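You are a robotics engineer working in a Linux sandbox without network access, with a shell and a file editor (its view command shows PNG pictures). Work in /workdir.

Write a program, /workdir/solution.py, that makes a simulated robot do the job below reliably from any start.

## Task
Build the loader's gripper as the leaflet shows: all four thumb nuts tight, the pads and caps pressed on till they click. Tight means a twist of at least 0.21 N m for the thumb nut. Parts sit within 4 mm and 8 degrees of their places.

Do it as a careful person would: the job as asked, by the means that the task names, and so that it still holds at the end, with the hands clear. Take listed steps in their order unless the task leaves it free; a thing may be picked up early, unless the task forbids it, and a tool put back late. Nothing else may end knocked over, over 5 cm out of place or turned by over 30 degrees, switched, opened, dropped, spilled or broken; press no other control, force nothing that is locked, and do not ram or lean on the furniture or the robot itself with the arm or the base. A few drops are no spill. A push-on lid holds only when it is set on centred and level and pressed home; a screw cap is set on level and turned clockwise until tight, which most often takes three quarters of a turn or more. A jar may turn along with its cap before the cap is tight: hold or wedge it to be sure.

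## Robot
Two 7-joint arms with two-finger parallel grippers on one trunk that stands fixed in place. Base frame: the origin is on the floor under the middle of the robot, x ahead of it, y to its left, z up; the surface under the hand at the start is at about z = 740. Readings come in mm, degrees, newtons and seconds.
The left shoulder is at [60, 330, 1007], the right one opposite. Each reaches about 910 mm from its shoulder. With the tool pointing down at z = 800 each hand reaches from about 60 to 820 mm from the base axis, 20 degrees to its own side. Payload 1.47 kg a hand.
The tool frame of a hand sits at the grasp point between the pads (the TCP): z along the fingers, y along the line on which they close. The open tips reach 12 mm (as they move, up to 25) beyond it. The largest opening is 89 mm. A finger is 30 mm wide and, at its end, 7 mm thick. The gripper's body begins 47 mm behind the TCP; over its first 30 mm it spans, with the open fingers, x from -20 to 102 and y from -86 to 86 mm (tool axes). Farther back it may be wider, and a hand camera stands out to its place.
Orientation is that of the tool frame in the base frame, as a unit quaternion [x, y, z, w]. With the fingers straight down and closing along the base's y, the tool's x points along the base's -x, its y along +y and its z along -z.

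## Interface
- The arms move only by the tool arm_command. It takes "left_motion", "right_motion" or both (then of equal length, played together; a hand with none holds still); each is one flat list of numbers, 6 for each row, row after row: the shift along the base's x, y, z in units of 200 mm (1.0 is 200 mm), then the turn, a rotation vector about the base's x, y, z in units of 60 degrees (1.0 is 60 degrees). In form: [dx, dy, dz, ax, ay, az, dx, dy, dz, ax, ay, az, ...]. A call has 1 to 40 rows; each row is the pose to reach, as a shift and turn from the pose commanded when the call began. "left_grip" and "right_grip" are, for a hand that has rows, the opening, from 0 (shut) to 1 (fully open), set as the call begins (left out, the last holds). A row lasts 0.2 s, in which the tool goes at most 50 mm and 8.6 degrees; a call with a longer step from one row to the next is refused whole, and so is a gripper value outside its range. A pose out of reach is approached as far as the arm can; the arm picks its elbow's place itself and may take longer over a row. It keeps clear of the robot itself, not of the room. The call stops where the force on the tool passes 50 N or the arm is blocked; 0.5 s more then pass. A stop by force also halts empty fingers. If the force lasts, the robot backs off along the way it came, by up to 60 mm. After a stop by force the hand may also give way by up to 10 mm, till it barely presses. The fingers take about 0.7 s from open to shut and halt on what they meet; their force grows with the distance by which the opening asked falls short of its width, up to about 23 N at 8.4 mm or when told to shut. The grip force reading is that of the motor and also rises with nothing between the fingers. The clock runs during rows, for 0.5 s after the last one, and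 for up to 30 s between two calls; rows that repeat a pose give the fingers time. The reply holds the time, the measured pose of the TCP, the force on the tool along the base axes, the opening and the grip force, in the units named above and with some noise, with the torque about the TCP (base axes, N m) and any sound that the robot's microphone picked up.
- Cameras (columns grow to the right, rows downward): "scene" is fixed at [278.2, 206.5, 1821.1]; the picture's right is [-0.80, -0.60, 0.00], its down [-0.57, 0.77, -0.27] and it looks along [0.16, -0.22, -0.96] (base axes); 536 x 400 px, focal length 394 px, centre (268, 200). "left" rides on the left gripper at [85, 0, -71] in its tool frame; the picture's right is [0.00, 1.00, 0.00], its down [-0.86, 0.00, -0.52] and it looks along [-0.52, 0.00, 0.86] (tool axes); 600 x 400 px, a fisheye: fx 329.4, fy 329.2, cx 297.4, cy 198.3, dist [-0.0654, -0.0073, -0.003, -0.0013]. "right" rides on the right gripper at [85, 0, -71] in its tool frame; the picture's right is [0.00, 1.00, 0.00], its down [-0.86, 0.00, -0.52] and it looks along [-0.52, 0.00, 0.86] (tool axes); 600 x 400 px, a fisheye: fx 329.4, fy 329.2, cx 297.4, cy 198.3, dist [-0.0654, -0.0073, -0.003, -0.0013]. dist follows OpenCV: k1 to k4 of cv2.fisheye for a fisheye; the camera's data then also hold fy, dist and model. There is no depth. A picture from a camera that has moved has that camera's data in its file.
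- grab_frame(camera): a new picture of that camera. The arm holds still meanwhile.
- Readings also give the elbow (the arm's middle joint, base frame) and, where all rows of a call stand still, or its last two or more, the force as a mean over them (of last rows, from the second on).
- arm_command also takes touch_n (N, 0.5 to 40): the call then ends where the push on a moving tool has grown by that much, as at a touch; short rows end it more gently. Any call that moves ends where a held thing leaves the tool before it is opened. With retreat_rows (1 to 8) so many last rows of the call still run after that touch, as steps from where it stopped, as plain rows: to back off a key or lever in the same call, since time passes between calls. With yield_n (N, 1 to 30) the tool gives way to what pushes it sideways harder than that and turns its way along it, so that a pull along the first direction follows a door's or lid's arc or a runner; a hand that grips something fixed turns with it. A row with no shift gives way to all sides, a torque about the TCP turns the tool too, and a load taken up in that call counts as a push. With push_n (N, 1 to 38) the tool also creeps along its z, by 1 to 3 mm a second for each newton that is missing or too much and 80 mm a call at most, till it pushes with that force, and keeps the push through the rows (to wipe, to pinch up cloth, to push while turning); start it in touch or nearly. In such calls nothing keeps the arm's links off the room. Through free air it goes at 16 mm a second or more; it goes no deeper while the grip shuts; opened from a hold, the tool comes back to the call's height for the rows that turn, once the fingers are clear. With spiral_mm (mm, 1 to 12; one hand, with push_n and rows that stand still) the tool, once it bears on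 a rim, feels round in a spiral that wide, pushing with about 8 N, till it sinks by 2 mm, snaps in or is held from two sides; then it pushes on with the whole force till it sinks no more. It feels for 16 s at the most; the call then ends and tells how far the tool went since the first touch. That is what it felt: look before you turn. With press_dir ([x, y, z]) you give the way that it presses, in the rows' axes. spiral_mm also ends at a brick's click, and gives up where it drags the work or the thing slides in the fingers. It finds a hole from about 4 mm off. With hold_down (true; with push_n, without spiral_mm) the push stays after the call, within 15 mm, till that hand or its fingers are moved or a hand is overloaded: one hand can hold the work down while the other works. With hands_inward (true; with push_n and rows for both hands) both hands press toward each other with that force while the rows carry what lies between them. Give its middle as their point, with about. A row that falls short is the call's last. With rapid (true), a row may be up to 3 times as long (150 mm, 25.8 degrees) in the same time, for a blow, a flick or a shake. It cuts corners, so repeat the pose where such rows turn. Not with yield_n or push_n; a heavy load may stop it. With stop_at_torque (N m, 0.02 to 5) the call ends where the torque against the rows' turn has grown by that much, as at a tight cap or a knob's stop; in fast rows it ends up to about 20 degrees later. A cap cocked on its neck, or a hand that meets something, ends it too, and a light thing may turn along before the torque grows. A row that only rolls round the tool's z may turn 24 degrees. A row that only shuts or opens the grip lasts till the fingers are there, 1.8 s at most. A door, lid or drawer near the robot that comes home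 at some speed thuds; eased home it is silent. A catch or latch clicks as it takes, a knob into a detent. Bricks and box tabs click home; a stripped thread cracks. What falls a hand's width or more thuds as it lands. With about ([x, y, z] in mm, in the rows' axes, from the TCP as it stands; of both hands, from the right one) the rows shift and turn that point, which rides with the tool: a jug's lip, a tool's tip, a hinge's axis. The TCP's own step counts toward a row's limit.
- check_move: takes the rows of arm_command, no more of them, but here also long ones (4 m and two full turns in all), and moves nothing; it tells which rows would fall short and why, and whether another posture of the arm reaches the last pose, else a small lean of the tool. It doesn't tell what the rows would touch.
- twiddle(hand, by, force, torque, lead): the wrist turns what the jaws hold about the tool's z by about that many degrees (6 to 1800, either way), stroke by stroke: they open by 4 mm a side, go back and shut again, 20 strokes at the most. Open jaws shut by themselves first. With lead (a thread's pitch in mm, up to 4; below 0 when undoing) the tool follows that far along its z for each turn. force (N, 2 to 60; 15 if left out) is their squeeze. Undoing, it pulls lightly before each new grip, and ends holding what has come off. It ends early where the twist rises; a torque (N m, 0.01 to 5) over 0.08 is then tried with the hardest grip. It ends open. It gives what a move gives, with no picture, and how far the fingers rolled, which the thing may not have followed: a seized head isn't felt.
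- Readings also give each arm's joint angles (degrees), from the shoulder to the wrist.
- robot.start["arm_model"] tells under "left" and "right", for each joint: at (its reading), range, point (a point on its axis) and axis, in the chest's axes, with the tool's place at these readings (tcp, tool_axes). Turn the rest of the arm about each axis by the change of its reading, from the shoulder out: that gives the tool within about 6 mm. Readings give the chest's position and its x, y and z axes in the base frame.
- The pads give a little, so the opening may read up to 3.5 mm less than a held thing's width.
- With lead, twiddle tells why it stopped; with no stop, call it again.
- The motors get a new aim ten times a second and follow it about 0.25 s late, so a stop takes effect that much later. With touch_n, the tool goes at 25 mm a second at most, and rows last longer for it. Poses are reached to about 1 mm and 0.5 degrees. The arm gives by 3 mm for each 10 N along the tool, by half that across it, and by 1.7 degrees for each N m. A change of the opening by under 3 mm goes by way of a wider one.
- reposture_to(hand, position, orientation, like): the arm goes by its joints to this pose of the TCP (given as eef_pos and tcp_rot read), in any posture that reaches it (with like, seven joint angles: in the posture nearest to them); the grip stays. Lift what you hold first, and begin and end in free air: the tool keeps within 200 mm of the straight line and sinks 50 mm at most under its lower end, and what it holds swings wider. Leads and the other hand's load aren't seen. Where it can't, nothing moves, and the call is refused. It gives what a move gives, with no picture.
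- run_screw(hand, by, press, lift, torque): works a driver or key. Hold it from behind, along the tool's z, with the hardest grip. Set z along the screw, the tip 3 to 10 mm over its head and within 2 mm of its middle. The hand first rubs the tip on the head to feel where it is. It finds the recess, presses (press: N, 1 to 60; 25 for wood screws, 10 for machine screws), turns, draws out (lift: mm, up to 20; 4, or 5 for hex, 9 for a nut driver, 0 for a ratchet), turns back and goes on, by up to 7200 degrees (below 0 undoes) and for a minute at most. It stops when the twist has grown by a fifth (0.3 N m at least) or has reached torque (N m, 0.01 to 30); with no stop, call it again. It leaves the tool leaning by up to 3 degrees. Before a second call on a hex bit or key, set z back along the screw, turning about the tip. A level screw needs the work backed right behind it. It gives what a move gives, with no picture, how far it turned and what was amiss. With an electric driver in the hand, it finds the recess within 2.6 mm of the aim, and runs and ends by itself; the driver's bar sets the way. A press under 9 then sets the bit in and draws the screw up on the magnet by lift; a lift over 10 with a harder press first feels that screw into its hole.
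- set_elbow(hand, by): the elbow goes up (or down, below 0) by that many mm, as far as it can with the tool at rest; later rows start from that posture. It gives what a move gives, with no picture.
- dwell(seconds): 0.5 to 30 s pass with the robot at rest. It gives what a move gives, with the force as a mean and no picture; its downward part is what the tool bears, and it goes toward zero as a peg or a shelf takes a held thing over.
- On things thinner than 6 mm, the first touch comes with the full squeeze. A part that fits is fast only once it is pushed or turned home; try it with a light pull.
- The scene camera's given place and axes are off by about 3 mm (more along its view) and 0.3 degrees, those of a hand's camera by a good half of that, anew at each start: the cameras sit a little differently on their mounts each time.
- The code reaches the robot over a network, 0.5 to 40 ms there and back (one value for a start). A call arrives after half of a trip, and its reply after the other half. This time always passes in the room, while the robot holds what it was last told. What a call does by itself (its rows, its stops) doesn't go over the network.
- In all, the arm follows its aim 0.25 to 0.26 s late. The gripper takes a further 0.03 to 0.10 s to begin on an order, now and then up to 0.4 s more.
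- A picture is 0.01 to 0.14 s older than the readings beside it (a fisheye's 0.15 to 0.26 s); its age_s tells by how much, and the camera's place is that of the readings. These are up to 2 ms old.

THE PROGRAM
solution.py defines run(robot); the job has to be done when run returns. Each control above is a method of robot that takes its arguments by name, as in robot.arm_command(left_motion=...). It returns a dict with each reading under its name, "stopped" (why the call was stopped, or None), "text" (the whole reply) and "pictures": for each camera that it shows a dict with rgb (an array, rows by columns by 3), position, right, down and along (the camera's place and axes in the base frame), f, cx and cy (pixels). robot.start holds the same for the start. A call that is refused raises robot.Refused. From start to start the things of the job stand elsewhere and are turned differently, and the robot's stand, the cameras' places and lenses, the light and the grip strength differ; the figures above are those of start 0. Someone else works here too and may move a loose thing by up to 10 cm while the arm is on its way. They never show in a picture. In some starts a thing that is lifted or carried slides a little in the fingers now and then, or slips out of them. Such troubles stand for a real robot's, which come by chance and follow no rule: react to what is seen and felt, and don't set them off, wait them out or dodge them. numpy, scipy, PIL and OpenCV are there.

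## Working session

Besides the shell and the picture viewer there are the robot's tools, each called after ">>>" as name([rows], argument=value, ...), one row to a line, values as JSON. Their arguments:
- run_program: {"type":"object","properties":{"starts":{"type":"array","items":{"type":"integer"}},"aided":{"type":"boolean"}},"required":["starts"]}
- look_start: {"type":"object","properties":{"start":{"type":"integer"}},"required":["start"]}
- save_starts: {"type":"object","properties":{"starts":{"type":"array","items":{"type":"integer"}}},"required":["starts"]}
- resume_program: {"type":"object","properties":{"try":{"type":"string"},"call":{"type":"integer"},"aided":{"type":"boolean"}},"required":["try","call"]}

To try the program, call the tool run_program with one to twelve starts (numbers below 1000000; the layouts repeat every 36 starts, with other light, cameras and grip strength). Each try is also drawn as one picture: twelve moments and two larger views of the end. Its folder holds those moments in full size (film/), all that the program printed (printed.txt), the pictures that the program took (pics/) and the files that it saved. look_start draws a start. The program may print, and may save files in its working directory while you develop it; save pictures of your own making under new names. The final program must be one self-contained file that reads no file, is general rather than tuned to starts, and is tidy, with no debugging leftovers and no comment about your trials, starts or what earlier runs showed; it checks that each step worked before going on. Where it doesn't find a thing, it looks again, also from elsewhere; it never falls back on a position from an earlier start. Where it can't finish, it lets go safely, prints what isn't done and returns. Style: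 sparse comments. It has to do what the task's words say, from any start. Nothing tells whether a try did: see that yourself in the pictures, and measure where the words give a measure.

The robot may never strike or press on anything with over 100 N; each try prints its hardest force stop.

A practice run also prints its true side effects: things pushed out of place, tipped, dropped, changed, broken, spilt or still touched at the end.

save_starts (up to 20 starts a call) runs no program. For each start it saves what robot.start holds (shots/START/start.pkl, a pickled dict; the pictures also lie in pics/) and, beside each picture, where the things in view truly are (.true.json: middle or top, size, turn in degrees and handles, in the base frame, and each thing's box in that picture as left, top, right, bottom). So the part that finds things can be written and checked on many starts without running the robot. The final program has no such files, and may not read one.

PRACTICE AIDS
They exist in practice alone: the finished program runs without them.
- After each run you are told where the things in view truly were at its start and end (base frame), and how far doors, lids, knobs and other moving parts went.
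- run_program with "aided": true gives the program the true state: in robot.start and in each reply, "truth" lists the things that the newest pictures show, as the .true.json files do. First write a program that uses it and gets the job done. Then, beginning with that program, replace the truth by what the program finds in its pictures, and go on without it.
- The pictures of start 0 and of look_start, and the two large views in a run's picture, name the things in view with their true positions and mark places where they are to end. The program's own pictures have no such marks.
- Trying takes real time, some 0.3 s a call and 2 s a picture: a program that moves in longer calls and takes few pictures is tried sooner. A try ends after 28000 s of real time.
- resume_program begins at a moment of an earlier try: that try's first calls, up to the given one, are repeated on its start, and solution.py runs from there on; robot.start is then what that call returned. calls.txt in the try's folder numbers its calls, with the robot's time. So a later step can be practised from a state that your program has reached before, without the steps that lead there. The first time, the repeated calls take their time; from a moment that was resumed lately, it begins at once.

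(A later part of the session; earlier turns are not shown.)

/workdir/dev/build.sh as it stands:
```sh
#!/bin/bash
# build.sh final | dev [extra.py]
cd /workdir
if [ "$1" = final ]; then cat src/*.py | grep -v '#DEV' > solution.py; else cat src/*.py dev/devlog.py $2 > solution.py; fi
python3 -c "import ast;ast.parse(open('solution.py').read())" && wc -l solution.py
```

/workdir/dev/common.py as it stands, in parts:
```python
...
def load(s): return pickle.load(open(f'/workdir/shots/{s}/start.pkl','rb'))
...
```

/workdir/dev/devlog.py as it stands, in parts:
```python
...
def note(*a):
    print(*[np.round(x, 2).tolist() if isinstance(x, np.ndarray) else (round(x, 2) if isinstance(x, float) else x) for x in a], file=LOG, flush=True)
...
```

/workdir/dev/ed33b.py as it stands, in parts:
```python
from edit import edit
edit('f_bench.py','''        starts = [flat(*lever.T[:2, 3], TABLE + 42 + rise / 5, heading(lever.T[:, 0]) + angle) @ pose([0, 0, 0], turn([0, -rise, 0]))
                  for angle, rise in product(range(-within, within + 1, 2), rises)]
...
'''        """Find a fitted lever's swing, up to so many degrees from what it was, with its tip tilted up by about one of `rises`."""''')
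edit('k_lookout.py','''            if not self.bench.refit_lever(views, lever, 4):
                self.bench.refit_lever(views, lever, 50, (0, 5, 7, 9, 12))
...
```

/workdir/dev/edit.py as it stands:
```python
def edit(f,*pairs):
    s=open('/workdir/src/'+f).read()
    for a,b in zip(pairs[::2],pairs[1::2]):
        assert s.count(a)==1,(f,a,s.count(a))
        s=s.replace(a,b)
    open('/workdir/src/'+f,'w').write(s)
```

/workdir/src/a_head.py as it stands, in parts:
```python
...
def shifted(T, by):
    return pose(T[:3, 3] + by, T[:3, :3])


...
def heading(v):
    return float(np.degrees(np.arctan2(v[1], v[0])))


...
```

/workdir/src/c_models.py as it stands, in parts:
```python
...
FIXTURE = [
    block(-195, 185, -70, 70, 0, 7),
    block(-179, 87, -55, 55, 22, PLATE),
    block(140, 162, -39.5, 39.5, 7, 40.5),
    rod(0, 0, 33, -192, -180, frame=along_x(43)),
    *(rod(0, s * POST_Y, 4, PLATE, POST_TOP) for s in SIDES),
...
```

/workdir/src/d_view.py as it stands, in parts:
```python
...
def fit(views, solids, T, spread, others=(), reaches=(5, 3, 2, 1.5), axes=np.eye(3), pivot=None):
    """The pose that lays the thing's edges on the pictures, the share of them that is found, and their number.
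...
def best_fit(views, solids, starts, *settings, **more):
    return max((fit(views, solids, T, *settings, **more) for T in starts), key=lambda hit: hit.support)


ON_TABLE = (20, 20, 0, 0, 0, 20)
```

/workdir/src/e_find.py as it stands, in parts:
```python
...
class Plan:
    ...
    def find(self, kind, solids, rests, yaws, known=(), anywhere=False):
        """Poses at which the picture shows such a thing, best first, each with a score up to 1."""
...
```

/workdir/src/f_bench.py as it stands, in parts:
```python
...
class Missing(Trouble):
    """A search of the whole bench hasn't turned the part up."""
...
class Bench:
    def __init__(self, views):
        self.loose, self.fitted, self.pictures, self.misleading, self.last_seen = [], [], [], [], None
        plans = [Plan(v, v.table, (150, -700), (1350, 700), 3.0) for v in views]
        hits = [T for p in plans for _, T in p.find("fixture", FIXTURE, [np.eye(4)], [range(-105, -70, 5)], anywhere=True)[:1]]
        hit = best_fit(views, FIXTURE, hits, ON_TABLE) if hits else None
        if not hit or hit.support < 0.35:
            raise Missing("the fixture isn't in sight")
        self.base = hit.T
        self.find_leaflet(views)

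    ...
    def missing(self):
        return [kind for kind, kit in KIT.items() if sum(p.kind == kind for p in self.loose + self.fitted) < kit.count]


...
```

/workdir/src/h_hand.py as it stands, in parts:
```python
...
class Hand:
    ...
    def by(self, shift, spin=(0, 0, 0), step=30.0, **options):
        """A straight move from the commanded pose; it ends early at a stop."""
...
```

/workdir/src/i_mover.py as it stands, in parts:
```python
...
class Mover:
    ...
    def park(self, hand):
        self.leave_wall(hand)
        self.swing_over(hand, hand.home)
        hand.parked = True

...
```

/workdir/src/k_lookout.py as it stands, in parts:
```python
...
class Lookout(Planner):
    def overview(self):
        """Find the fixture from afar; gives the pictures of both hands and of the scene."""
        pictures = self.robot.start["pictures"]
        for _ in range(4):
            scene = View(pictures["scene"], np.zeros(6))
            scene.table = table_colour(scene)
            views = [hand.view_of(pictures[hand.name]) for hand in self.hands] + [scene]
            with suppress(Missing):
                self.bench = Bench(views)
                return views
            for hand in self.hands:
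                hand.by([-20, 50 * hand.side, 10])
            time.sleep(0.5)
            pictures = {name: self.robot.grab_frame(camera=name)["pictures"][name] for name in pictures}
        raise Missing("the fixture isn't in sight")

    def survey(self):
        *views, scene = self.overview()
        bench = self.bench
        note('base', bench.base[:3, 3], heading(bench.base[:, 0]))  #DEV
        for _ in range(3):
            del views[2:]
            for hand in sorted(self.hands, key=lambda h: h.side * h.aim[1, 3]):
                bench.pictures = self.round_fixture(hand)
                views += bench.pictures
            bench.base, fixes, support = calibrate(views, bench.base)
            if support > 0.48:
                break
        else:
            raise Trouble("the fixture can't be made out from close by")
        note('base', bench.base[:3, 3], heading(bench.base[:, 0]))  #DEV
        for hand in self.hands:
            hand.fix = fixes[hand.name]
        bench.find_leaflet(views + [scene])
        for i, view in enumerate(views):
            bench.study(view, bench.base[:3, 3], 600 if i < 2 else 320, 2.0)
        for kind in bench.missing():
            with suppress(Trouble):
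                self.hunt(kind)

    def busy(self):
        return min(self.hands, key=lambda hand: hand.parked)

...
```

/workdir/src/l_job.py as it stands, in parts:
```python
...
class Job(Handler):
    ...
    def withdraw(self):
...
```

```bash
cd /workdir/dev; python3 - <<'E'
from edit import edit
edit('f_bench.py',
'''        hits = [T for p in plans for _, T in p.find("fixture", FIXTURE, [np.eye(4)], [range(-105, -70, 5)], anywhere=True)[:1]]
        hit = best_fit(views, FIXTURE, hits, ON_TABLE) if hits else None
        if not hit or hit.support < 0.35:
            raise Missing("the fixture isn't in sight")
        self.base = hit.T
''',
'''        found = [hit for p in plans for hit in p.find("fixture", FIXTURE, [np.eye(4)], [range(-105, -70, 5)], anywhere=True)[:1]]
        # Outline and edges must both match: the leaflet's drawings offer edges everywhere.
        hits = [hit for score, T in found for hit in [fit(views, FIXTURE, T, ON_TABLE)] if score + hit.support > 1.13]
        if not hits:
            raise Missing("the fixture isn't in sight")
        self.base = max(hits, key=lambda hit: hit.support).T
''')
edit('k_lookout.py',
'''    def overview(self):
        """Find the fixture from afar; gives the pictures of both hands and of the scene."""
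        pictures = self.robot.start["pictures"]
        for _ in range(4):
''',
'''    def fresh_pictures(self):
        time.sleep(0.5)
        return {name: self.robot.grab_frame(camera=name)["pictures"][name] for name in ("left", "right", "scene")}

    def overview(self, pictures):
        """Find the fixture from afar; gives the views of both hands and of the scene."""
        for _ in range(5):
''',
'''                hand.by([-20, 50 * hand.side, 10])
            time.sleep(0.5)
            pictures = {name: self.robot.grab_frame(camera=name)["pictures"][name] for name in pictures}
''',
'''                hand.by(np.clip(hand.home[:3, 3] - hand.aim[:3, 3], -70, 70))
            pictures = self.fresh_pictures()
''',
'''        *views, scene = self.overview()
        bench = self.bench
        note('base', bench.base[:3, 3], heading(bench.base[:, 0]))  #DEV
        for _ in range(3):
            del views[2:]
''',
'''        pictures = self.robot.start["pictures"]
        for _ in range(3):
            *views, scene = self.overview(pictures)
            bench = self.bench
            note('base', bench.base[:3, 3], heading(bench.base[:, 0]))  #DEV
''',
'''            if support > 0.48:
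                break
        else:
''',
'''            if support > 0.48:
                break
            self.park(self.busy())
            pictures = self.fresh_pictures()
        else:
''')
E
sed -n 100,188p ../src/h_hand.py; cat devlog.py
cat > x_wrong.py <<'E'

_init, _count = Bench.__init__, [0]
def _wrong(self, views):
    _count[0] += 1
    if _count[0] in (1, 3):
        raise Missing("forced")
    _init(self, views)
    print("guess", self.base[:3, 3].round(1))
    if _count[0] == 2:
        self.base = shifted(self.base, [-60, 110, 0])
Bench.__init__ = _wrong
def _short(self):
    print("base", self.bench.base[:3, 3].round(1), heading(self.bench.base[:, 0]), "missing", self.bench.missing(), len(self.bench.loose))
    self.withdraw()
Job.build = _short
E
cd ..; dev/build.sh dev dev/x_wrong.py
```

```text
        for T in way:
            q = self.refine(T, q)
            if q is None or abs(q[5]) < 8 or not self.within(q, 0):
                return []
            qs.append(q)
        return qs

    def between(self, a, b, step=3.0):
        return np.linspace(a, b, int(np.abs(b - a).max() / step) + 2)

    def leaned(self, T, slack=4.0, pivot=None):
        """T, with the tool leaning outward no more than the arm's reach demands."""
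        pivot = T[:3, 3] if pivot is None else pivot
        axis = np.cross(self.outward(T[:3, 3]), UP)
        for angle in np.arange(0, 50, 0.5):
            M = moved(T, np.r_[0, 0, 0, axis * angle], pivot)
            if self.slack(M) >= slack:
                break
        return M

    def call(self, control, aim, /, **arguments):
        """`aim` is the pose that the call commands; moves scatter about it, so later ones start from it."""
        try:
            reply = getattr(self.robot, control)(**arguments)
        except self.robot.Refused as refusal:
            raise Refusal(f"{control} was refused: {refusal}") from None
        self.readings.update(reply)
        if aim is None or reply["stopped"] or np.linalg.norm(aim[:3, 3] - self.read("eef_pos")) > 8:
            self.resync()
        else:
            self.aim = aim
        log_call(self, control, arguments, reply)  #DEV
        self.snapped |= "snap" in str(reply.get("heard"))
        if self.load and self.opening() < self.width - 5:
            part, self.load = self.load, None
            raise Dropped(f"the {part.kind} slipped out")
        return reply

    def resync(self):
        now = self.tool()
        self.aim = now if angle_between(self.aim, now) > 0.7 else pose(now[:3, 3], self.aim[:3, :3])

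    def rows(self, rows, opening=None, **options):
        rows = np.array(rows, float)
        if opening is not None:
            options[f"{self.name}_grip"] = float(np.clip(opening / 89, 0, 1))
        options[f"{self.name}_motion"] = (rows / [200, 200, 200, 60, 60, 60]).ravel().tolist()
        aim = None if "push_n" in options else moved(self.aim, rows[-1], self.aim[:3, 3])
        return self.call("arm_command", aim, **options)

    def by(self, shift, spin=(0, 0, 0), step=30.0, **options):
        """A straight move from the commanded pose; it ends early at a stop."""
        whole = np.r_[shift, spin].astype(float)
        n = int(np.ceil(max(np.linalg.norm(shift) / step, np.linalg.norm(spin) / 8, 1)))
        for done in range(0, n, 40):
            reply = self.rows(np.outer(np.arange(1, min(n - done, 40) + 1) / n, whole), **options)
            if reply["stopped"]:
                break
        return reply

    def line(self, T, **options):
        return self.by(*np.split(offset(self.aim, T), 2), **options)

    def grip(self, opening):
        return self.rows(np.zeros((1, 6)), opening)

    def swing(self, q):
        T = self.forward(q)[0]
        try:
            self.unhindered(self.call("reposture_to", T, hand=self.name, position=T[:3, 3].tolist(),
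                                      orientation=Rotation.from_matrix(T[:3, :3]).as_quat().tolist(), like=q.tolist()))
        except Refusal:
            note('REFUSED', self.angles(), q)  #DEV
            self.glide([self.aim] + [self.forward(step)[0] for step in self.between(self.angles(), q)[1:]])

    def glide(self, way):
        """Follow a chain of close poses at an easy pace."""
        steps = [max(np.linalg.norm(B[:3, 3] - A[:3, 3]) / 28, angle_between(A, B) / 7) for A, B in zip(way, way[1:])]
        along = np.r_[0, np.cumsum(np.add(steps, 1e-6))]
        marks = np.interp(np.linspace(0, along[-1], int(along[-1]) + 2)[1:], along, np.arange(len(way)))
        way = [moved(way[i], offset(way[i], way[i + 1]) * (mark - i), way[i][:3, 3])
               for mark, i in zip(marks, np.minimum(marks.astype(int), len(way) - 2))]
        for done in range(0, len(way), 22):
            self.unhindered(self.rows([offset(self.aim, T) for T in way[done:done + 22]]))

    def unhindered(self, reply):
        if reply["stopped"]:
            raise Trouble(f"the {self.name} arm was stopped on its way")



import pickle, os
LOG = open('log.txt', 'w')
VIEWS = []
T0 = time.time()
NCALL = [0]
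def note(*a):
    print(*[np.round(x, 2).tolist() if isinstance(x, np.ndarray) else (round(x, 2) if isinstance(x, float) else x) for x in a], file=LOG, flush=True)
def log_call(hand, control, arguments, reply):
    NCALL[0] += 1
    h = hand.name
    a = {k: (np.round(np.array(v[-6:]) * [200, 200, 200, 60, 60, 60], 1).tolist(), len(v) // 6) if k.endswith('motion') else (round(v, 2) if isinstance(v, float) else v) for k, v in arguments.items() if k not in ('like', 'orientation', 'position', 'hand')}
    extra = {k: v for k, v in reply.items() if not (k.startswith(('left_', 'right_', 'chest')) or k in ('t', 'text', 'pictures', 'stopped', 'truth') or 'joints allow' in k or k.startswith('stopped'))}
    note(f'  #{NCALL[0]} t={reply.get("t")}', h[0], control[:4], a, '->', reply.get(h + '_eef_pos'), 'F', reply.get(h + '_contact_force'), 'M', reply.get(h + '_torque'), 'w', reply.get(h + '_gripper_width'), 'j3/7', [reply[h + '_joint angles'][i] for i in (2, 6)] if h + '_joint angles' in reply else '', (reply.get('stopped') or '').replace('the force on the tool changed by as much as was asked', 'TOUCH')[:200], extra or '')
def log_view(view, reply):
    NCALL[0] += 1
    view.n = NCALL[0]
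    note(f'  #{NCALL[0]} look', view.name, view.tool[:3, 3])
    VIEWS.append(dict(n=view.n, name=view.name, tool=view.tool, truth=reply.get('truth')))
    pickle.dump(VIEWS, open('views.pkl', 'wb'))
def show(view, things, tag):
    s = 2
    im = cv2.resize((255 * (view.rgb / 255.) ** .8).astype(np.uint8), None, fx=s, fy=s, interpolation=cv2.INTER_CUBIC)
    for k, (solids, T) in enumerate(things):
        P, t = view.edges(solids, T, [x for j, x in enumerate(things) if j != k])
        for p in (view.project(apply(T, P)) + .5) * s - .5: cv2.circle(im, (int(p[0] * 16), int(p[1] * 16)), 9, (0, 255, 0) if k == 0 else (255, 0, 255), -1, cv2.LINE_AA, 4)
    cv2.imwrite(f'dbg_{getattr(view, "n", 0):03d}_{tag.replace(" ", "_")}.jpg', im[:, :, ::-1])

def _part(p):
    return {k: v for k, v in vars(p).items() if k not in ('solids', 'kit')}
def _view(v):
    d = {k: x for k, x in vars(v).items() if k not in ('rgb', 'tone', 'covers')}
    d['jpg'] = cv2.imencode('.png', v.rgb)[1].tobytes()
    return d
def checkpoint(job, tag):
    b = job.bench
    state = dict(base=b.base, leaflet=b.leaflet, loose=[_part(p) for p in b.loose], fitted=[_part(p) for p in b.fitted],
        pictures=[_view(v) for v in b.pictures], last_seen=b.last_seen,
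        hands=[{k: (_part(v) if isinstance(v, Part) else v) for k, v in vars(h).items() if k not in ('robot', 'readings')} for h in job.hands],
        readings={k: v for k, v in job.readings.items() if k not in ('pictures', 'truth')}, n=NCALL[0], tag=tag)
    os.makedirs('state', exist_ok=True)
    pickle.dump(state, open(f'state/{NCALL[0]:04d}.pkl', 'wb'))
    note('==', NCALL[0], tag, 'real', time.time() - T0, 'cpu', time.process_time())
def restore(robot, state):
    def part(d):
        p = Part(d['kind'], d['T']); vars(p).update(d); return p
    def view(d):
        v = View.__new__(View); vars(v).update(d)
        v.rgb = cv2.imdecode(np.frombuffer(d['jpg'], np.uint8), 1)
        v.tone = cv2.GaussianBlur(np.sqrt(v.rgb.astype(np.float32) + 8), (0, 0), 0.7)
        v.covers = [(hand_solids(88.5), v.tool)]
        return v
    job = Job.__new__(Job); job.robot, job.readings, job.failed = robot, dict(state['readings']), []
    job.bench = b = Bench.__new__(Bench); b.base, b.leaflet = state['base'], state['leaflet']
    b.loose, b.fitted = [part(d) for d in state['loose']], [part(d) for d in state['fitted']]
    b.pictures, b.last_seen, b.misleading = [view(d) for d in state['pictures']], state['last_seen'], []
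    job.hands = []
    for d in state['hands']:
        h = Hand.__new__(Hand); vars(h).update(d); h.robot, h.readings = robot, job.readings
        if h.load: h.load = part(h.load)
        job.hands.append(h)
    NCALL[0] = state['n']
    return job
_run = run
def run(robot):
    try:
        _run(robot)
    except Exception:
        import traceback
        note(traceback.format_exc())
        raise
    finally:
        note('END real', time.time() - T0, 'cpu', time.process_time())
2302 solution.py
```

>>> run_program(starts=[13215])

```text
start 13215: the program ran to its end; ended at 196 s after 98 calls; force stops 0; side effects: none; picture: runs/038_start13215/film.png
truly, at the start (base frame, mm): air cylinder middle [664.0, 443.0, 761.0], turned 19.0 degrees; slide rail middle [395.0, -49.0, 745.0], turned 142.0 degrees; flanged bush middle [493.0, 412.0, 751.0], turned -99.0 degrees; finger lever middle [388.0, 200.0, 755.0], turned 65.0 degrees; toggle link middle [362.0, -173.0, 746.0], turned 65.0 degrees; spacer sleeve middle [345.0, -284.0, 749.0], turned -153.0 degrees; flanged bush middle [380.0, 364.0, 751.0], turned 11.0 degrees; finger lever middle [297.0, -101.0, 755.0], turned -92.0 degrees; toggle link middle [616.0, -353.0, 746.0], turned -141.0 degrees; spacer sleeve middle [397.0, -320.0, 749.0], turned -92.0 degrees; cover plate middle [633.0, -242.0, 745.0], turned -72.0 degrees; jaw pad middle [422.0, -407.0, 751.0], turned 128.0 degrees; port cap middle [704.0, 241.0, 753.0], turned 85.0 degrees; jaw pad middle [529.0, -391.0, 751.0], turned -118.0 degrees; port cap middle [634.0, 168.0, 753.0], turned -45.0 degrees; thumb nut middle [298.0, -294.0, 758.0], turned 172.0 degrees
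truly, at the end (base frame, mm): air cylinder middle [664.0, 443.0, 761.0], turned 19.0 degrees; slide rail middle [395.0, -49.0, 745.0], turned 142.0 degrees; flanged bush middle [493.0, 412.0, 751.0], turned -99.0 degrees; finger lever middle [388.0, 200.0, 755.0], turned 65.0 degrees; toggle link middle [362.0, -173.0, 746.0], turned 65.0 degrees; spacer sleeve middle [345.0, -284.0, 749.0], turned -153.0 degrees; flanged bush middle [380.0, 364.0, 751.0], turned 11.0 degrees; finger lever middle [297.0, -101.0, 755.0], turned -92.0 degrees; toggle link middle [616.0, -353.0, 746.0], turned -141.0 degrees; spacer sleeve middle [397.0, -320.0, 749.0], turned -92.0 degrees; cover plate middle [633.0, -242.0, 745.0], turned -72.0 degrees; jaw pad middle [422.0, -407.0, 751.0], turned 128.0 degrees; port cap middle [704.0, 241.0, 753.0], turned 85.0 degrees; jaw pad middle [529.0, -391.0, 751.0], turned -118.0 degrees; port cap middle [634.0, 168.0, 753.0], turned -45.0 degrees; thumb nut middle [298.0, -294.0, 758.0], turned 172.0 degrees
guess [526.4  23.4 740. ]
guess [526.   31.7 740. ]
base [525.1  25.4 740. ] -89.98818717476884 missing [] 19
```

```bash
cd /workdir; dev/build.sh final; python3 dev/lint.py; diff old/solution_036.py solution.py; cp solution.py old/solution_039.py; rm -rf old/src_039; cp -r src old/src_039; cd dev; python3 - <<'E'
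import pickle
R={}
for k in (0,1): R.update(pickle.load(open(f'z2_{k}.pkl','rb')))
errs=[]
for s,rows in R.items():
    c=[r for r in rows if r[1]==1 and r[2]+r[3]>1.13]
    errs.append((round(max(c,key=lambda r:r[3])[4],1) if c else 999,s,len(c)))
print(len(errs),sorted(errs,reverse=True)[:5],min(e[2] for e in errs))
print([s%36 for s in (14005,14044,14082,14122,14159,14197,14236,14273,14312,14356,14396)])
E
```

```text
2173 solution.py
unused def run
145 []
728,730c728,731
<         hits = [T for p in plans for _, T in p.find("fixture", FIXTURE, [np.eye(4)], [range(-105, -70, 5)], anywhere=True)[:1]]
<         hit = best_fit(views, FIXTURE, hits, ON_TABLE) if hits else None
<         if not hit or hit.support < 0.35:
---
>         found = [hit for p in plans for hit in p.find("fixture", FIXTURE, [np.eye(4)], [range(-105, -70, 5)], anywhere=True)[:1]]
>         # Outline and edges must both match: the leaflet's drawings offer edges everywhere.
>         hits = [hit for score, T in found for hit in [fit(views, FIXTURE, T, ON_TABLE)] if score + hit.support > 1.13]
>         if not hits:
732c733
<         self.base = hit.T
---
>         self.base = max(hits, key=lambda hit: hit.support).T
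1662,1665c1663,1669
<     def overview(self):
<         """Find the fixture from afar; gives the pictures of both hands and of the scene."""
<         pictures = self.robot.start["pictures"]
<         for _ in range(4):
---
>     def fresh_pictures(self):
>         time.sleep(0.5)
>         return {name: self.robot.grab_frame(camera=name)["pictures"][name] for name in ("left", "right", "scene")}
> 
>     def overview(self, pictures):
>         """Find the fixture from afar; gives the views of both hands and of the scene."""
>         for _ in range(5):
1673,1675c1677,1678
<                 hand.by([-20, 50 * hand.side, 10])
<             time.sleep(0.5)
<             pictures = {name: self.robot.grab_frame(camera=name)["pictures"][name] for name in pictures}
---
>                 hand.by(np.clip(hand.home[:3, 3] - hand.aim[:3, 3], -70, 70))
>             pictures = self.fresh_pictures()
1679,1680c1682
<         *views, scene = self.overview()
<         bench = self.bench
---
>         pictures = self.robot.start["pictures"]
1682c1684,1685
<             del views[2:]
---
>             *views, scene = self.overview(pictures)
>             bench = self.bench
1688a1692,1693
>             self.park(self.busy())
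>             pictures = self.fresh_pictures()
138 [(8.1, 10026, 3), (6.1, 9050, 3), (5.5, 13365, 3), (4.9, 12305, 3), (4.3, 9032, 3)] 1
[1, 4, 6, 10, 11, 13, 16, 17, 20, 28, 32]
```

>>> run_program(starts=[13215,14005,14044,14082,14122,14159,14197,14236,14273,14312,14356,14396])

```text
start 13215: the program ran to its end; ended at 1449 s after 498 calls; force stops 0; side effects: none; picture: runs/039_start13215/film.png
truly, at the start (base frame, mm): air cylinder middle [664.0, 443.0, 761.0], turned 19.0 degrees; slide rail middle [395.0, -49.0, 745.0], turned 142.0 degrees; flanged bush middle [493.0, 412.0, 751.0], turned -99.0 degrees; finger lever middle [388.0, 200.0, 755.0], turned 65.0 degrees; toggle link middle [362.0, -173.0, 746.0], turned 65.0 degrees; spacer sleeve middle [345.0, -284.0, 749.0], turned -153.0 degrees; flanged bush middle [380.0, 364.0, 751.0], turned 11.0 degrees; finger lever middle [297.0, -101.0, 755.0], turned -92.0 degrees; toggle link middle [616.0, -353.0, 746.0], turned -141.0 degrees; spacer sleeve middle [397.0, -320.0, 749.0], turned -92.0 degrees; cover plate middle [633.0, -242.0, 745.0], turned -72.0 degrees; jaw pad middle [422.0, -407.0, 751.0], turned 128.0 degrees; port cap middle [704.0, 241.0, 753.0], turned 85.0 degrees; jaw pad middle [529.0, -391.0, 751.0], turned -118.0 degrees; port cap middle [634.0, 168.0, 753.0], turned -45.0 degrees; thumb nut middle [298.0, -294.0, 758.0], turned 172.0 degrees
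truly, at the end (base frame, mm): air cylinder middle [526.0, 139.0, 793.0], turned -90.0 degrees; slide rail middle [526.0, -49.0, 777.0], turned 90.0 degrees; flanged bush middle [561.0, 25.0, 783.0], turned 21.0 degrees; finger lever middle [556.0, -35.0, 797.0], turned -95.0 degrees; toggle link middle [500.0, 75.0, 800.0], turned 55.0 degrees; spacer sleeve middle [490.0, 25.0, 803.0], turned 147.0 degrees; flanged bush middle [489.0, 24.0, 783.0], turned -35.0 degrees; finger lever middle [494.0, -35.0, 797.0], turned -85.0 degrees; toggle link middle [552.0, 74.0, 800.0], turned 125.0 degrees; spacer sleeve middle [562.0, 25.0, 803.0], turned 88.0 degrees; cover plate middle [525.0, 39.0, 817.0], turned -90.0 degrees; jaw pad middle [548.0, -125.0, 805.0], turned 152.0 degrees; port cap middle [526.0, 138.0, 817.0], turned 160.0 degrees; jaw pad middle [502.0, -125.0, 805.0], turned -38.0 degrees; port cap middle [525.0, 182.0, 817.0], turned -180.0 degrees; thumb nut middle [489.0, 25.0, 840.0], turned 158.0 degrees
The gripper is built.

start 14005: the program ran to its end; ended at 1449 s after 484 calls; force stops 0; side effects: none; picture: runs/039_start14005/film.png
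truly, at the start (base frame, mm): air cylinder middle [612.0, 331.0, 761.0], turned 86.0 degrees; slide rail middle [522.0, 286.0, 745.0], turned -171.0 degrees; flanged bush middle [420.0, 371.0, 751.0], turned -43.0 degrees; finger lever middle [418.0, 125.0, 755.0], turned -90.0 degrees; toggle link middle [706.0, -178.0, 746.0], turned -14.0 degrees; spacer sleeve middle [441.0, -280.0, 749.0], turned 143.0 degrees; flanged bush middle [496.0, 179.0, 751.0], turned 88.0 degrees; finger lever middle [370.0, -172.0, 755.0], turned 95.0 degrees; toggle link middle [449.0, -75.0, 746.0], turned 121.0 degrees; spacer sleeve middle [449.0, -226.0, 749.0], turned 81.0 degrees; cover plate middle [644.0, -384.0, 745.0], turned 114.0 degrees; jaw pad middle [733.0, -106.0, 751.0], turned -24.0 degrees; port cap middle [459.0, 9.0, 753.0], turned -37.0 degrees; jaw pad middle [484.0, -172.0, 751.0], turned 138.0 degrees; port cap middle [374.0, 104.0, 753.0], turned 11.0 degrees; thumb nut middle [748.0, -485.0, 758.0], turned 160.0 degrees
truly, at the end (base frame, mm): air cylinder middle [575.0, 89.0, 793.0], turned -90.0 degrees; slide rail middle [575.0, -100.0, 777.0], turned -90.0 degrees; flanged bush middle [539.0, -25.0, 783.0], turned -88.0 degrees; finger lever middle [606.0, -85.0, 797.0], turned -94.0 degrees; toggle link middle [601.0, 25.0, 800.0], turned 125.0 degrees; spacer sleeve middle [611.0, -26.0, 803.0], turned 159.0 degrees; flanged bush middle [611.0, -26.0, 783.0], turned -1.0 degrees; finger lever middle [544.0, -84.0, 797.0], turned -86.0 degrees; toggle link middle [549.0, 25.0, 800.0], turned -124.0 degrees; spacer sleeve middle [539.0, -26.0, 803.0], turned 111.0 degrees; cover plate middle [574.0, -11.0, 817.0], turned -90.0 degrees;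 jaw pad middle [551.0, -175.0, 805.0], turned 25.0 degrees; port cap middle [575.0, 88.0, 817.0], turned -112.0 degrees; jaw pad middle [599.0, -175.0, 805.0], turned 43.0 degrees; port cap middle [575.0, 132.0, 817.0], turned -108.0 degrees; thumb nut middle [539.0, -25.0, 840.0], turned 110.0 degrees
The gripper is built.

start 14044: the program ran to its end; ended at 1621 s after 594 calls; force stops 0; side effects: none; picture: runs/039_start14044/film.png
truly, at the start (base frame, mm): air cylinder middle [711.0, 305.0, 761.0], turned 78.0 degrees; slide rail middle [531.0, 210.0, 745.0], turned -28.0 degrees; flanged bush middle [426.0, 199.0, 751.0], turned 46.0 degrees; finger lever middle [328.0, 184.0, 755.0], turned -70.0 degrees; toggle link middle [663.0, 0.0, 746.0], turned 167.0 degrees; spacer sleeve middle [415.0, -200.0, 749.0], turned -51.0 degrees; flanged bush middle [566.0, 369.0, 751.0], turned -86.0 degrees; finger lever middle [370.0, -222.0, 755.0], turned -92.0 degrees; toggle link middle [351.0, -26.0, 746.0], turned -174.0 degrees; spacer sleeve middle [436.0, -532.0, 749.0], turned -38.0 degrees; cover plate middle [522.0, -378.0, 745.0], turned 112.0 degrees; jaw pad middle [374.0, -414.0, 751.0], turned -177.0 degrees; port cap middle [505.0, 378.0, 753.0], turned -154.0 degrees; jaw pad middle [688.0, -438.0, 751.0], turned -25.0 degrees; port cap middle [469.0, 315.0, 753.0], turned 132.0 degrees; thumb nut middle [425.0, -484.0, 758.0], turned -80.0 degrees
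truly, at the end (base frame, mm): air cylinder middle [525.0, 39.0, 793.0], turned -90.0 degrees; slide rail middle [525.0, -149.0, 777.0], turned 90.0 degrees; finger lever middle [556.0, -135.0, 797.0], turned -95.0 degrees; toggle link middle [499.0, -25.0, 800.0], turned -127.0 degrees; spacer sleeve middle [490.0, -75.0, 803.0], turned -36.0 degrees; flanged bush middle [561.0, -76.0, 783.0], turned -103.0 degrees; finger lever middle [495.0, -133.0, 797.0], turned -84.0 degrees; toggle link middle [552.0, -25.0, 800.0], turned 125.0 degrees; spacer sleeve middle [561.0, -75.0, 803.0], turned 7.0 degrees; cover plate middle [524.0, -61.0, 817.0], turned -90.0 degrees; jaw pad middle [504.0, -223.0, 805.0], turned -37.0 degrees; port cap middle [525.0, 38.0, 817.0], turned 176.0 degrees; jaw pad middle [548.0, -225.0, 805.0], turned 1.0 degrees; port cap middle [525.0, 82.0, 817.0], turned 163.0 degrees; thumb nut middle [565.0, 60.0, 802.0], turned 165.0 degrees; thumb nut middle [485.0, 60.0, 802.0], turned -28.0 degrees
Trying again: the fingers missed.
Trying again: the air cylinder isn't where it was.
Trying again: the finger lever slipped out.
Trying again: the finger lever slipped out.
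Trying again: the thumb nut slipped out.
The gripper is built.

start 14082: the program ran to its end; ended at 1559 s after 565 calls; force stops 0; side effects: none; picture: runs/039_start14082/film.png
truly, at the start (base frame, mm): air cylinder middle [731.0, 305.0, 761.0], turned 123.0 degrees; slide rail middle [478.0, 41.0, 745.0], turned -169.0 degrees; flanged bush middle [531.0, 447.0, 751.0], turned -93.0 degrees; finger lever middle [463.0, 174.0, 755.0], turned -146.0 degrees; toggle link middle [495.0, -78.0, 746.0], turned -14.0 degrees; spacer sleeve middle [661.0, -307.0, 749.0], turned -134.0 degrees; flanged bush middle [503.0, 298.0, 751.0], turned 124.0 degrees; finger lever middle [426.0, -89.0, 755.0], turned 93.0 degrees; toggle link middle [514.0, -465.0, 746.0], turned -158.0 degrees; spacer sleeve middle [672.0, -258.0, 749.0], turned 48.0 degrees; cover plate middle [817.0, -404.0, 745.0], turned -67.0 degrees; jaw pad middle [775.0, -33.0, 751.0], turned -73.0 degrees; port cap middle [767.0, 148.0, 753.0], turned 137.0 degrees; jaw pad middle [767.0, -248.0, 751.0], turned -154.0 degrees; port cap middle [634.0, 448.0, 753.0], turned 170.0 degrees; thumb nut middle [836.0, -210.0, 758.0], turned 58.0 degrees
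truly, at the end (base frame, mm): air cylinder middle [625.0, 140.0, 793.0], turned -90.0 degrees; slide rail middle [625.0, -49.0, 777.0], turned 90.0 degrees; finger lever middle [655.0, -34.0, 797.0], turned -95.0 degrees; toggle link middle [600.0, 76.0, 800.0], turned 55.0 degrees; flanged bush middle [589.0, 25.0, 783.0], turned 89.0 degrees; finger lever middle [594.0, -33.0, 797.0], turned -86.0 degrees; toggle link middle [651.0, 75.0, 800.0], turned 123.0 degrees; spacer sleeve middle [589.0, 25.0, 803.0], turned -116.0 degrees; cover plate middle [624.0, 40.0, 817.0], turned -90.0 degrees; jaw pad middle [601.0, -124.0, 805.0], turned -114.0 degrees; port cap middle [625.0, 183.0, 817.0], turned -177.0 degrees; jaw pad middle [646.0, -124.0, 805.0], turned -145.0 degrees; port cap middle [625.0, 139.0, 817.0], turned 155.0 degrees; thumb nut middle [589.0, 25.0, 840.0], turned 35.0 degrees; thumb nut middle [585.0, 160.0, 802.0], turned -157.0 degrees; thumb nut middle [665.0, 160.0, 802.0], turned -61.0 degrees
The gripper is built.

start 14122: the program ran to its end; ended at 1503 s after 534 calls; force stops 0; side effects: none; picture: runs/039_start14122/film.png
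truly, at the start (base frame, mm): air cylinder middle [711.0, 266.0, 761.0], turned -48.0 degrees; slide rail middle [571.0, 359.0, 745.0], turned -30.0 degrees; flanged bush middle [513.0, 262.0, 751.0], turned -87.0 degrees; finger lever middle [375.0, 123.0, 755.0], turned -87.0 degrees; toggle link middle [442.0, 101.0, 746.0], turned 112.0 degrees; spacer sleeve middle [489.0, -423.0, 749.0], turned -66.0 degrees; flanged bush middle [664.0, 372.0, 751.0], turned -143.0 degrees; finger lever middle [385.0, -150.0, 755.0], turned -90.0 degrees; toggle link middle [391.0, -320.0, 746.0], turned -92.0 degrees; spacer sleeve middle [427.0, -523.0, 749.0], turned 139.0 degrees; cover plate middle [710.0, -104.0, 745.0], turned -14.0 degrees; jaw pad middle [435.0, 10.0, 751.0], turned -73.0 degrees; port cap middle [345.0, 360.0, 753.0], turned 88.0 degrees; jaw pad middle [595.0, -271.0, 751.0], turned -41.0 degrees; port cap middle [446.0, 303.0, 753.0], turned -113.0 degrees; thumb nut middle [547.0, -453.0, 758.0], turned 36.0 degrees
truly, at the end (base frame, mm): air cylinder middle [575.0, 88.0, 793.0], turned -90.0 degrees; slide rail middle [575.0, -99.0, 777.0], turned -90.0 degrees; flanged bush middle [539.0, -25.0, 783.0], turned -118.0 degrees; finger lever middle [606.0, -85.0, 797.0], turned -95.0 degrees; toggle link middle [549.0, 25.0, 800.0], turned -126.0 degrees; spacer sleeve middle [611.0, -25.0, 803.0], turned -36.0 degrees; flanged bush middle [611.0, -26.0, 783.0], turned 171.0 degrees; finger lever middle [544.0, -84.0, 797.0], turned -86.0 degrees; toggle link middle [601.0, 25.0, 800.0], turned 125.0 degrees; spacer sleeve middle [539.0, -25.0, 803.0], turned -161.0 degrees; cover plate middle [575.0, -11.0, 817.0], turned -90.0 degrees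; jaw pad middle [550.0, -174.0, 805.0], turned -24.0 degrees; port cap middle [575.0, 87.0, 817.0], turned 148.0 degrees; jaw pad middle [598.0, -175.0, 805.0], turned 14.0 degrees; port cap middle [575.0, 131.0, 817.0], turned 97.0 degrees; thumb nut middle [615.0, 110.0, 802.0], turned -71.0 degrees
The gripper is built.

start 14159: the program ran to its end; ended at 1616 s after 596 calls; force stops 0; side effects: none; picture: runs/039_start14159/film.png
truly, at the start (base frame, mm): air cylinder middle [435.0, 404.0, 761.0], turned 77.0 degrees; slide rail middle [671.0, 292.0, 745.0], turned -96.0 degrees; flanged bush middle [547.0, 252.0, 751.0], turned 61.0 degrees; finger lever middle [391.0, 169.0, 755.0], turned -87.0 degrees; toggle link middle [497.0, -219.0, 746.0], turned -47.0 degrees; spacer sleeve middle [447.0, -45.0, 749.0], turned -28.0 degrees; flanged bush middle [703.0, 226.0, 751.0], turned -154.0 degrees; finger lever middle [399.0, -189.0, 755.0], turned 112.0 degrees; toggle link middle [384.0, -358.0, 746.0], turned -127.0 degrees; spacer sleeve middle [807.0, -333.0, 749.0], turned 143.0 degrees; cover plate middle [552.0, -308.0, 745.0], turned 100.0 degrees; jaw pad middle [707.0, 4.0, 751.0], turned -118.0 degrees; port cap middle [687.0, 155.0, 753.0], turned -173.0 degrees; jaw pad middle [397.0, -528.0, 751.0], turned -157.0 degrees; port cap middle [474.0, 205.0, 753.0], turned -16.0 degrees; thumb nut middle [605.0, -420.0, 758.0], turned -88.0 degrees
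truly, at the end (base frame, mm): air cylinder middle [575.0, 89.0, 793.0], turned -90.0 degrees; slide rail middle [575.0, -99.0, 777.0], turned -90.0 degrees; flanged bush middle [611.0, -25.0, 783.0], turned 38.0 degrees; finger lever middle [605.0, -83.0, 797.0], turned -95.0 degrees; toggle link middle [548.0, 25.0, 800.0], turned 54.0 degrees; spacer sleeve middle [611.0, -26.0, 803.0], turned -44.0 degrees; flanged bush middle [539.0, -25.0, 783.0], turned 175.0 degrees; finger lever middle [544.0, -84.0, 797.0], turned -85.0 degrees; toggle link middle [601.0, 25.0, 800.0], turned -54.0 degrees; spacer sleeve middle [540.0, -25.0, 803.0], turned -172.0 degrees; cover plate middle [575.0, -11.0, 817.0], turned -90.0 degrees; jaw pad middle [596.0, -174.0, 805.0], turned 12.0 degrees; port cap middle [575.0, 132.0, 817.0], turned -132.0 degrees; jaw pad middle [552.0, -174.0, 805.0], turned -44.0 degrees; port cap middle [575.0, 88.0, 817.0], turned 119.0 degrees; thumb nut middle [615.0, 110.0, 802.0], turned 156.0 degrees
Trying again: the air cylinder slipped out.
Trying again: the thumb nut slipped out.
The gripper is built.

start 14197: the program ran to its end; ended at 1640 s after 588 calls; force stops 0; side effects: none; picture: runs/039_start14197/film.png
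truly, at the start (base frame, mm): air cylinder middle [345.0, 252.0, 761.0], turned -12.0 degrees; slide rail middle [648.0, 181.0, 745.0], turned -84.0 degrees; flanged bush middle [656.0, -51.0, 751.0], turned 164.0 degrees; finger lever middle [382.0, 146.0, 755.0], turned 7.0 degrees; toggle link middle [388.0, -27.0, 746.0], turned 68.0 degrees; spacer sleeve middle [642.0, -412.0, 749.0], turned -165.0 degrees; flanged bush middle [350.0, 373.0, 751.0], turned -168.0 degrees; finger lever middle [399.0, -188.0, 755.0], turned 60.0 degrees; toggle link middle [723.0, -412.0, 746.0], turned -9.0 degrees; spacer sleeve middle [327.0, -537.0, 749.0], turned -29.0 degrees; cover plate middle [480.0, -390.0, 745.0], turned 165.0 degrees; jaw pad middle [325.0, -352.0, 751.0], turned 11.0 degrees; port cap middle [298.0, -123.0, 753.0], turned 111.0 degrees; jaw pad middle [291.0, -300.0, 751.0], turned 4.0 degrees; port cap middle [447.0, 314.0, 753.0], turned 54.0 degrees; thumb nut middle [636.0, -331.0, 758.0], turned 9.0 degrees
truly, at the end (base frame, mm): air cylinder middle [525.0, 39.0, 793.0], turned -90.0 degrees; slide rail middle [525.0, -150.0, 777.0], turned -90.0 degrees; finger lever middle [556.0, -135.0, 797.0], turned -95.0 degrees; toggle link middle [499.0, -25.0, 800.0], turned 55.0 degrees; spacer sleeve middle [490.0, -75.0, 803.0], turned -120.0 degrees; flanged bush middle [561.0, -76.0, 783.0], turned 148.0 degrees; finger lever middle [494.0, -134.0, 797.0], turned -85.0 degrees; toggle link middle [551.0, -26.0, 800.0], turned 124.0 degrees; spacer sleeve middle [562.0, -75.0, 803.0], turned 31.0 degrees; cover plate middle [525.0, -62.0, 817.0], turned -90.0 degrees; jaw pad middle [548.0, -226.0, 805.0], turned 51.0 degrees; port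 cap middle [525.0, 82.0, 817.0], turned 104.0 degrees; jaw pad middle [501.0, -225.0, 805.0], turned -82.0 degrees; port cap middle [525.0, 38.0, 817.0], turned 39.0 degrees; thumb nut middle [561.0, -75.0, 840.0], turned 11.0 degrees; thumb nut middle [565.0, 60.0, 802.0], turned 67.0 degrees
Trying again: the finger lever slipped out.
The gripper is built.

start 14236: the program ran to its end; ended at 1563 s after 558 calls; force stops 0; side effects: none; picture: runs/039_start14236/film.png
truly, at the start (base frame, mm): air cylinder middle [541.0, 284.0, 761.0], turned 30.0 degrees; slide rail middle [391.0, 189.0, 745.0], turned 177.0 degrees; flanged bush middle [362.0, 283.0, 751.0], turned 21.0 degrees; finger lever middle [314.0, 150.0, 755.0], turned -90.0 degrees; toggle link middle [654.0, 81.0, 746.0], turned 59.0 degrees; spacer sleeve middle [694.0, -179.0, 749.0], turned 68.0 degrees; flanged bush middle [359.0, 422.0, 751.0], turned -41.0 degrees; finger lever middle [330.0, -366.0, 755.0], turned -82.0 degrees; toggle link middle [636.0, -39.0, 746.0], turned 66.0 degrees; spacer sleeve middle [421.0, -112.0, 749.0], turned -120.0 degrees; cover plate middle [589.0, -235.0, 745.0], turned -161.0 degrees; jaw pad middle [501.0, -238.0, 751.0], turned 62.0 degrees; port cap middle [420.0, -72.0, 753.0], turned 153.0 degrees; jaw pad middle [365.0, 100.0, 751.0], turned -72.0 degrees; port cap middle [661.0, 210.0, 753.0], turned 161.0 degrees; thumb nut middle [402.0, -187.0, 758.0], turned -44.0 degrees
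truly, at the end (base frame, mm): air cylinder middle [525.0, 138.0, 793.0], turned -90.0 degrees; slide rail middle [526.0, -49.0, 777.0], turned -90.0 degrees; finger lever middle [557.0, -34.0, 797.0], turned -95.0 degrees; toggle link middle [500.0, 74.0, 800.0], turned -127.0 degrees; spacer sleeve middle [561.0, 25.0, 803.0], turned -113.0 degrees; flanged bush middle [562.0, 25.0, 783.0], turned 93.0 degrees; finger lever middle [493.0, -34.0, 797.0], turned -85.0 degrees; toggle link middle [552.0, 75.0, 800.0], turned 127.0 degrees; spacer sleeve middle [489.0, 25.0, 803.0], turned -105.0 degrees; cover plate middle [526.0, 39.0, 817.0], turned -90.0 degrees; jaw pad middle [501.0, -125.0, 805.0], turned 81.0 degrees; port cap middle [525.0, 137.0, 817.0], turned -132.0 degrees; jaw pad middle [549.0, -124.0, 805.0], turned -17.0 degrees; port cap middle [525.0, 181.0, 817.0], turned -168.0 degrees; thumb nut middle [489.0, 25.0, 840.0], turned 71.0 degrees; thumb nut middle [485.0, 160.0, 802.0], turned 144.0 degrees
Trying again: the finger lever slipped out.
Trying again: the finger lever slipped out.
The gripper is built.

start 14273: the program ran to its end; ended at 1444 s after 483 calls; force stops 0; side effects: none; picture: runs/039_start14273/film.png
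truly, at the start (base frame, mm): air cylinder middle [555.0, 224.0, 761.0], turned -124.0 degrees; slide rail middle [435.0, 205.0, 745.0], turned -172.0 degrees; flanged bush middle [499.0, 331.0, 751.0], turned -153.0 degrees; finger lever middle [338.0, 167.0, 755.0], turned 98.0 degrees; toggle link middle [377.0, -127.0, 746.0], turned 83.0 degrees; spacer sleeve middle [321.0, -441.0, 749.0], turned 169.0 degrees; flanged bush middle [406.0, 307.0, 751.0], turned -10.0 degrees; finger lever middle [315.0, -200.0, 755.0], turned -89.0 degrees; toggle link middle [330.0, -58.0, 746.0], turned -27.0 degrees; spacer sleeve middle [397.0, -328.0, 749.0], turned 24.0 degrees; cover plate middle [490.0, -510.0, 745.0], turned 35.0 degrees; jaw pad middle [632.0, -530.0, 751.0], turned 92.0 degrees; port cap middle [341.0, 9.0, 753.0], turned -175.0 degrees; jaw pad middle [620.0, -477.0, 751.0], turned -91.0 degrees; port cap middle [390.0, 10.0, 753.0], turned 166.0 degrees; thumb nut middle [540.0, -416.0, 758.0], turned -174.0 degrees
truly, at the end (base frame, mm): air cylinder middle [525.0, 39.0, 793.0], turned -90.0 degrees; slide rail middle [525.0, -149.0, 777.0], turned -90.0 degrees; flanged bush middle [561.0, -75.0, 783.0], turned -170.0 degrees; finger lever middle [556.0, -134.0, 797.0], turned -95.0 degrees; toggle link middle [551.0, -24.0, 800.0], turned -55.0 degrees; spacer sleeve middle [561.0, -75.0, 803.0], turned -146.0 degrees; flanged bush middle [489.0, -75.0, 783.0], turned -41.0 degrees; finger lever middle [493.0, -134.0, 797.0], turned -85.0 degrees; toggle link middle [499.0, -24.0, 800.0], turned 54.0 degrees; spacer sleeve middle [489.0, -74.0, 803.0], turned 54.0 degrees; cover plate middle [525.0, -61.0, 817.0], turned -90.0 degrees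; jaw pad middle [548.0, -224.0, 805.0], turned 43.0 degrees; port cap middle [525.0, 38.0, 817.0], turned 170.0 degrees; jaw pad middle [501.0, -224.0, 805.0], turned 49.0 degrees; port cap middle [524.0, 82.0, 817.0], turned -44.0 degrees; thumb nut middle [565.0, 60.0, 802.0], turned 70.0 degrees
Trying again: the air cylinder isn't where it was.
Trying again: the jaw pad needs another grip.
The gripper is built.

start 14312: the program ran to its end; ended at 1484 s after 509 calls; force stops 0; side effects: none; picture: runs/039_start14312/film.png
truly, at the start (base frame, mm): air cylinder middle [618.0, 273.0, 761.0], turned -70.0 degrees; slide rail middle [452.0, 336.0, 745.0], turned 55.0 degrees; flanged bush middle [356.0, 286.0, 751.0], turned -23.0 degrees; finger lever middle [470.0, 152.0, 755.0], turned -10.0 degrees; toggle link middle [410.0, 75.0, 746.0], turned -124.0 degrees; spacer sleeve middle [388.0, -406.0, 749.0], turned 21.0 degrees; flanged bush middle [521.0, 224.0, 751.0], turned -5.0 degrees; finger lever middle [335.0, -176.0, 755.0], turned -79.0 degrees; toggle link middle [486.0, -370.0, 746.0], turned 3.0 degrees; spacer sleeve middle [428.0, -583.0, 749.0], turned 155.0 degrees; cover plate middle [619.0, -362.0, 745.0], turned 36.0 degrees; jaw pad middle [618.0, -84.0, 751.0], turned -95.0 degrees; port cap middle [314.0, 348.0, 753.0], turned -108.0 degrees; jaw pad middle [654.0, -259.0, 751.0], turned 9.0 degrees; port cap middle [327.0, 115.0, 753.0], turned 155.0 degrees; thumb nut middle [414.0, -232.0, 758.0], turned 55.0 degrees
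truly, at the end (base frame, mm): air cylinder middle [525.0, 39.0, 793.0], turned -90.0 degrees; slide rail middle [526.0, -149.0, 777.0], turned 90.0 degrees; finger lever middle [494.0, -134.0, 797.0], turned -85.0 degrees; toggle link middle [499.0, -25.0, 800.0], turned -126.0 degrees; spacer sleeve middle [561.0, -75.0, 803.0], turned -129.0 degrees; flanged bush middle [561.0, -75.0, 783.0], turned -20.0 degrees; finger lever middle [556.0, -134.0, 797.0], turned -95.0 degrees; toggle link middle [552.0, -24.0, 800.0], turned -55.0 degrees; spacer sleeve middle [489.0, -75.0, 803.0], turned 19.0 degrees; cover plate middle [525.0, -61.0, 817.0], turned -90.0 degrees; jaw pad middle [502.0, -224.0, 805.0], turned -58.0 degrees; port cap middle [525.0, 38.0, 817.0], turned -153.0 degrees; jaw pad middle [549.0, -224.0, 805.0], turned 19.0 degrees; port cap middle [525.0, 82.0, 817.0], turned -144.0 degrees; thumb nut middle [561.0, -75.0, 840.0], turned 34.0 degrees; thumb nut middle [485.0, 60.0, 802.0], turned -158.0 degrees
Trying again: the flanged bush isn't where it was.
The gripper is built.

start 14356: the program ran to its end; ended at 1561 s after 563 calls; force stops 0; side effects: none; picture: runs/039_start14356/film.png
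truly, at the start (base frame, mm): air cylinder middle [784.0, 338.0, 761.0], turned -42.0 degrees; slide rail middle [568.0, 117.0, 745.0], turned -156.0 degrees; flanged bush middle [529.0, 412.0, 751.0], turned 81.0 degrees; finger lever middle [470.0, 231.0, 755.0], turned 81.0 degrees; toggle link middle [666.0, 217.0, 746.0], turned 59.0 degrees; spacer sleeve middle [549.0, 13.0, 749.0], turned 38.0 degrees; flanged bush middle [562.0, 245.0, 751.0], turned -97.0 degrees; finger lever middle [502.0, -85.0, 755.0], turned -91.0 degrees; toggle link middle [632.0, -369.0, 746.0], turned -54.0 degrees; spacer sleeve middle [467.0, -283.0, 749.0], turned 100.0 degrees; cover plate middle [768.0, -269.0, 745.0], turned 21.0 degrees; jaw pad middle [783.0, -375.0, 751.0], turned 96.0 degrees; port cap middle [541.0, 204.0, 753.0], turned -171.0 degrees; jaw pad middle [552.0, -409.0, 751.0], turned 59.0 degrees; port cap middle [680.0, 276.0, 753.0], turned -43.0 degrees; thumb nut middle [592.0, -169.0, 758.0], turned -54.0 degrees
truly, at the end (base frame, mm): air cylinder middle [675.0, 88.0, 793.0], turned -90.0 degrees; slide rail middle [675.0, -99.0, 777.0], turned -90.0 degrees; finger lever middle [644.0, -85.0, 797.0], turned -86.0 degrees; toggle link middle [701.0, 25.0, 800.0], turned 126.0 degrees; spacer sleeve middle [639.0, -25.0, 803.0], turned 23.0 degrees; finger lever middle [706.0, -84.0, 797.0], turned -95.0 degrees; toggle link middle [650.0, 25.0, 800.0], turned 53.0 degrees; cover plate middle [675.0, -11.0, 817.0], turned -90.0 degrees; jaw pad middle [651.0, -175.0, 805.0], turned -169.0 degrees; port cap middle [675.0, 131.0, 817.0], turned 40.0 degrees; jaw pad middle [698.0, -174.0, 805.0], turned -156.0 degrees; port cap middle [675.0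, 87.0, 817.0], turned -58.0 degrees; thumb nut middle [639.0, -25.0, 840.0], turned 130.0 degrees; thumb nut middle [635.0, 110.0, 802.0], turned 89.0 degrees; thumb nut middle [715.0, 110.0, 802.0], turned -118.0 degrees; thumb nut middle [711.0, -25.0, 840.0], turned 67.0 degrees
The gripper is built.

start 14396: the program ran to its end; ended at 1596 s after 569 calls; force stops 0; side effects: none; picture: runs/039_start14396/film.png
truly, at the start (base frame, mm): air cylinder middle [717.0, 239.0, 761.0], turned 69.0 degrees; slide rail middle [765.0, 18.0, 745.0], turned -21.0 degrees; flanged bush middle [542.0, 245.0, 751.0], turned 62.0 degrees; finger lever middle [499.0, 91.0, 755.0], turned -84.0 degrees; toggle link middle [520.0, -133.0, 746.0], turned -40.0 degrees; spacer sleeve middle [697.0, -392.0, 749.0], turned -62.0 degrees; flanged bush middle [423.0, 193.0, 751.0], turned -179.0 degrees; finger lever middle [459.0, -164.0, 755.0], turned 92.0 degrees; toggle link middle [552.0, -361.0, 746.0], turned 56.0 degrees; spacer sleeve middle [772.0, -361.0, 749.0], turned 146.0 degrees; cover plate middle [744.0, -265.0, 745.0], turned 145.0 degrees; jaw pad middle [884.0, -420.0, 751.0], turned 76.0 degrees; port cap middle [802.0, 95.0, 753.0], turned -145.0 degrees; jaw pad middle [499.0, -468.0, 751.0], turned -158.0 degrees; port cap middle [467.0, 269.0, 753.0], turned -47.0 degrees; thumb nut middle [604.0, -509.0, 758.0], turned -164.0 degrees
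truly, at the end (base frame, mm): air cylinder middle [625.0, 39.0, 793.0], turned -90.0 degrees; slide rail middle [626.0, -149.0, 777.0], turned 90.0 degrees; finger lever middle [595.0, -135.0, 797.0], turned -85.0 degrees; toggle link middle [599.0, -25.0, 800.0], turned -124.0 degrees; flanged bush middle [589.0, -75.0, 783.0], turned -44.0 degrees; finger lever middle [656.0, -134.0, 797.0], turned -95.0 degrees; toggle link middle [651.0, -25.0, 800.0], turned -55.0 degrees; spacer sleeve middle [589.0, -76.0, 803.0], turned 176.0 degrees; cover plate middle [626.0, -61.0, 817.0], turned -90.0 degrees; jaw pad middle [603.0, -225.0, 805.0], turned 170.0 degrees; port cap middle [625.0, 82.0, 817.0], turned -131.0 degrees; jaw pad middle [648.0, -224.0, 805.0], turned 107.0 degrees; port cap middle [625.0, 38.0, 817.0], turned 133.0 degrees; thumb nut middle [585.0, 60.0, 802.0], turned 85.0 degrees; thumb nut middle [665.0, 60.0, 802.0], turned -102.0 degrees; thumb nut middle [589.0, -75.0, 840.0], turned -5.0 degrees
Trying again: the toggle link slipped out.
The gripper is built.
```

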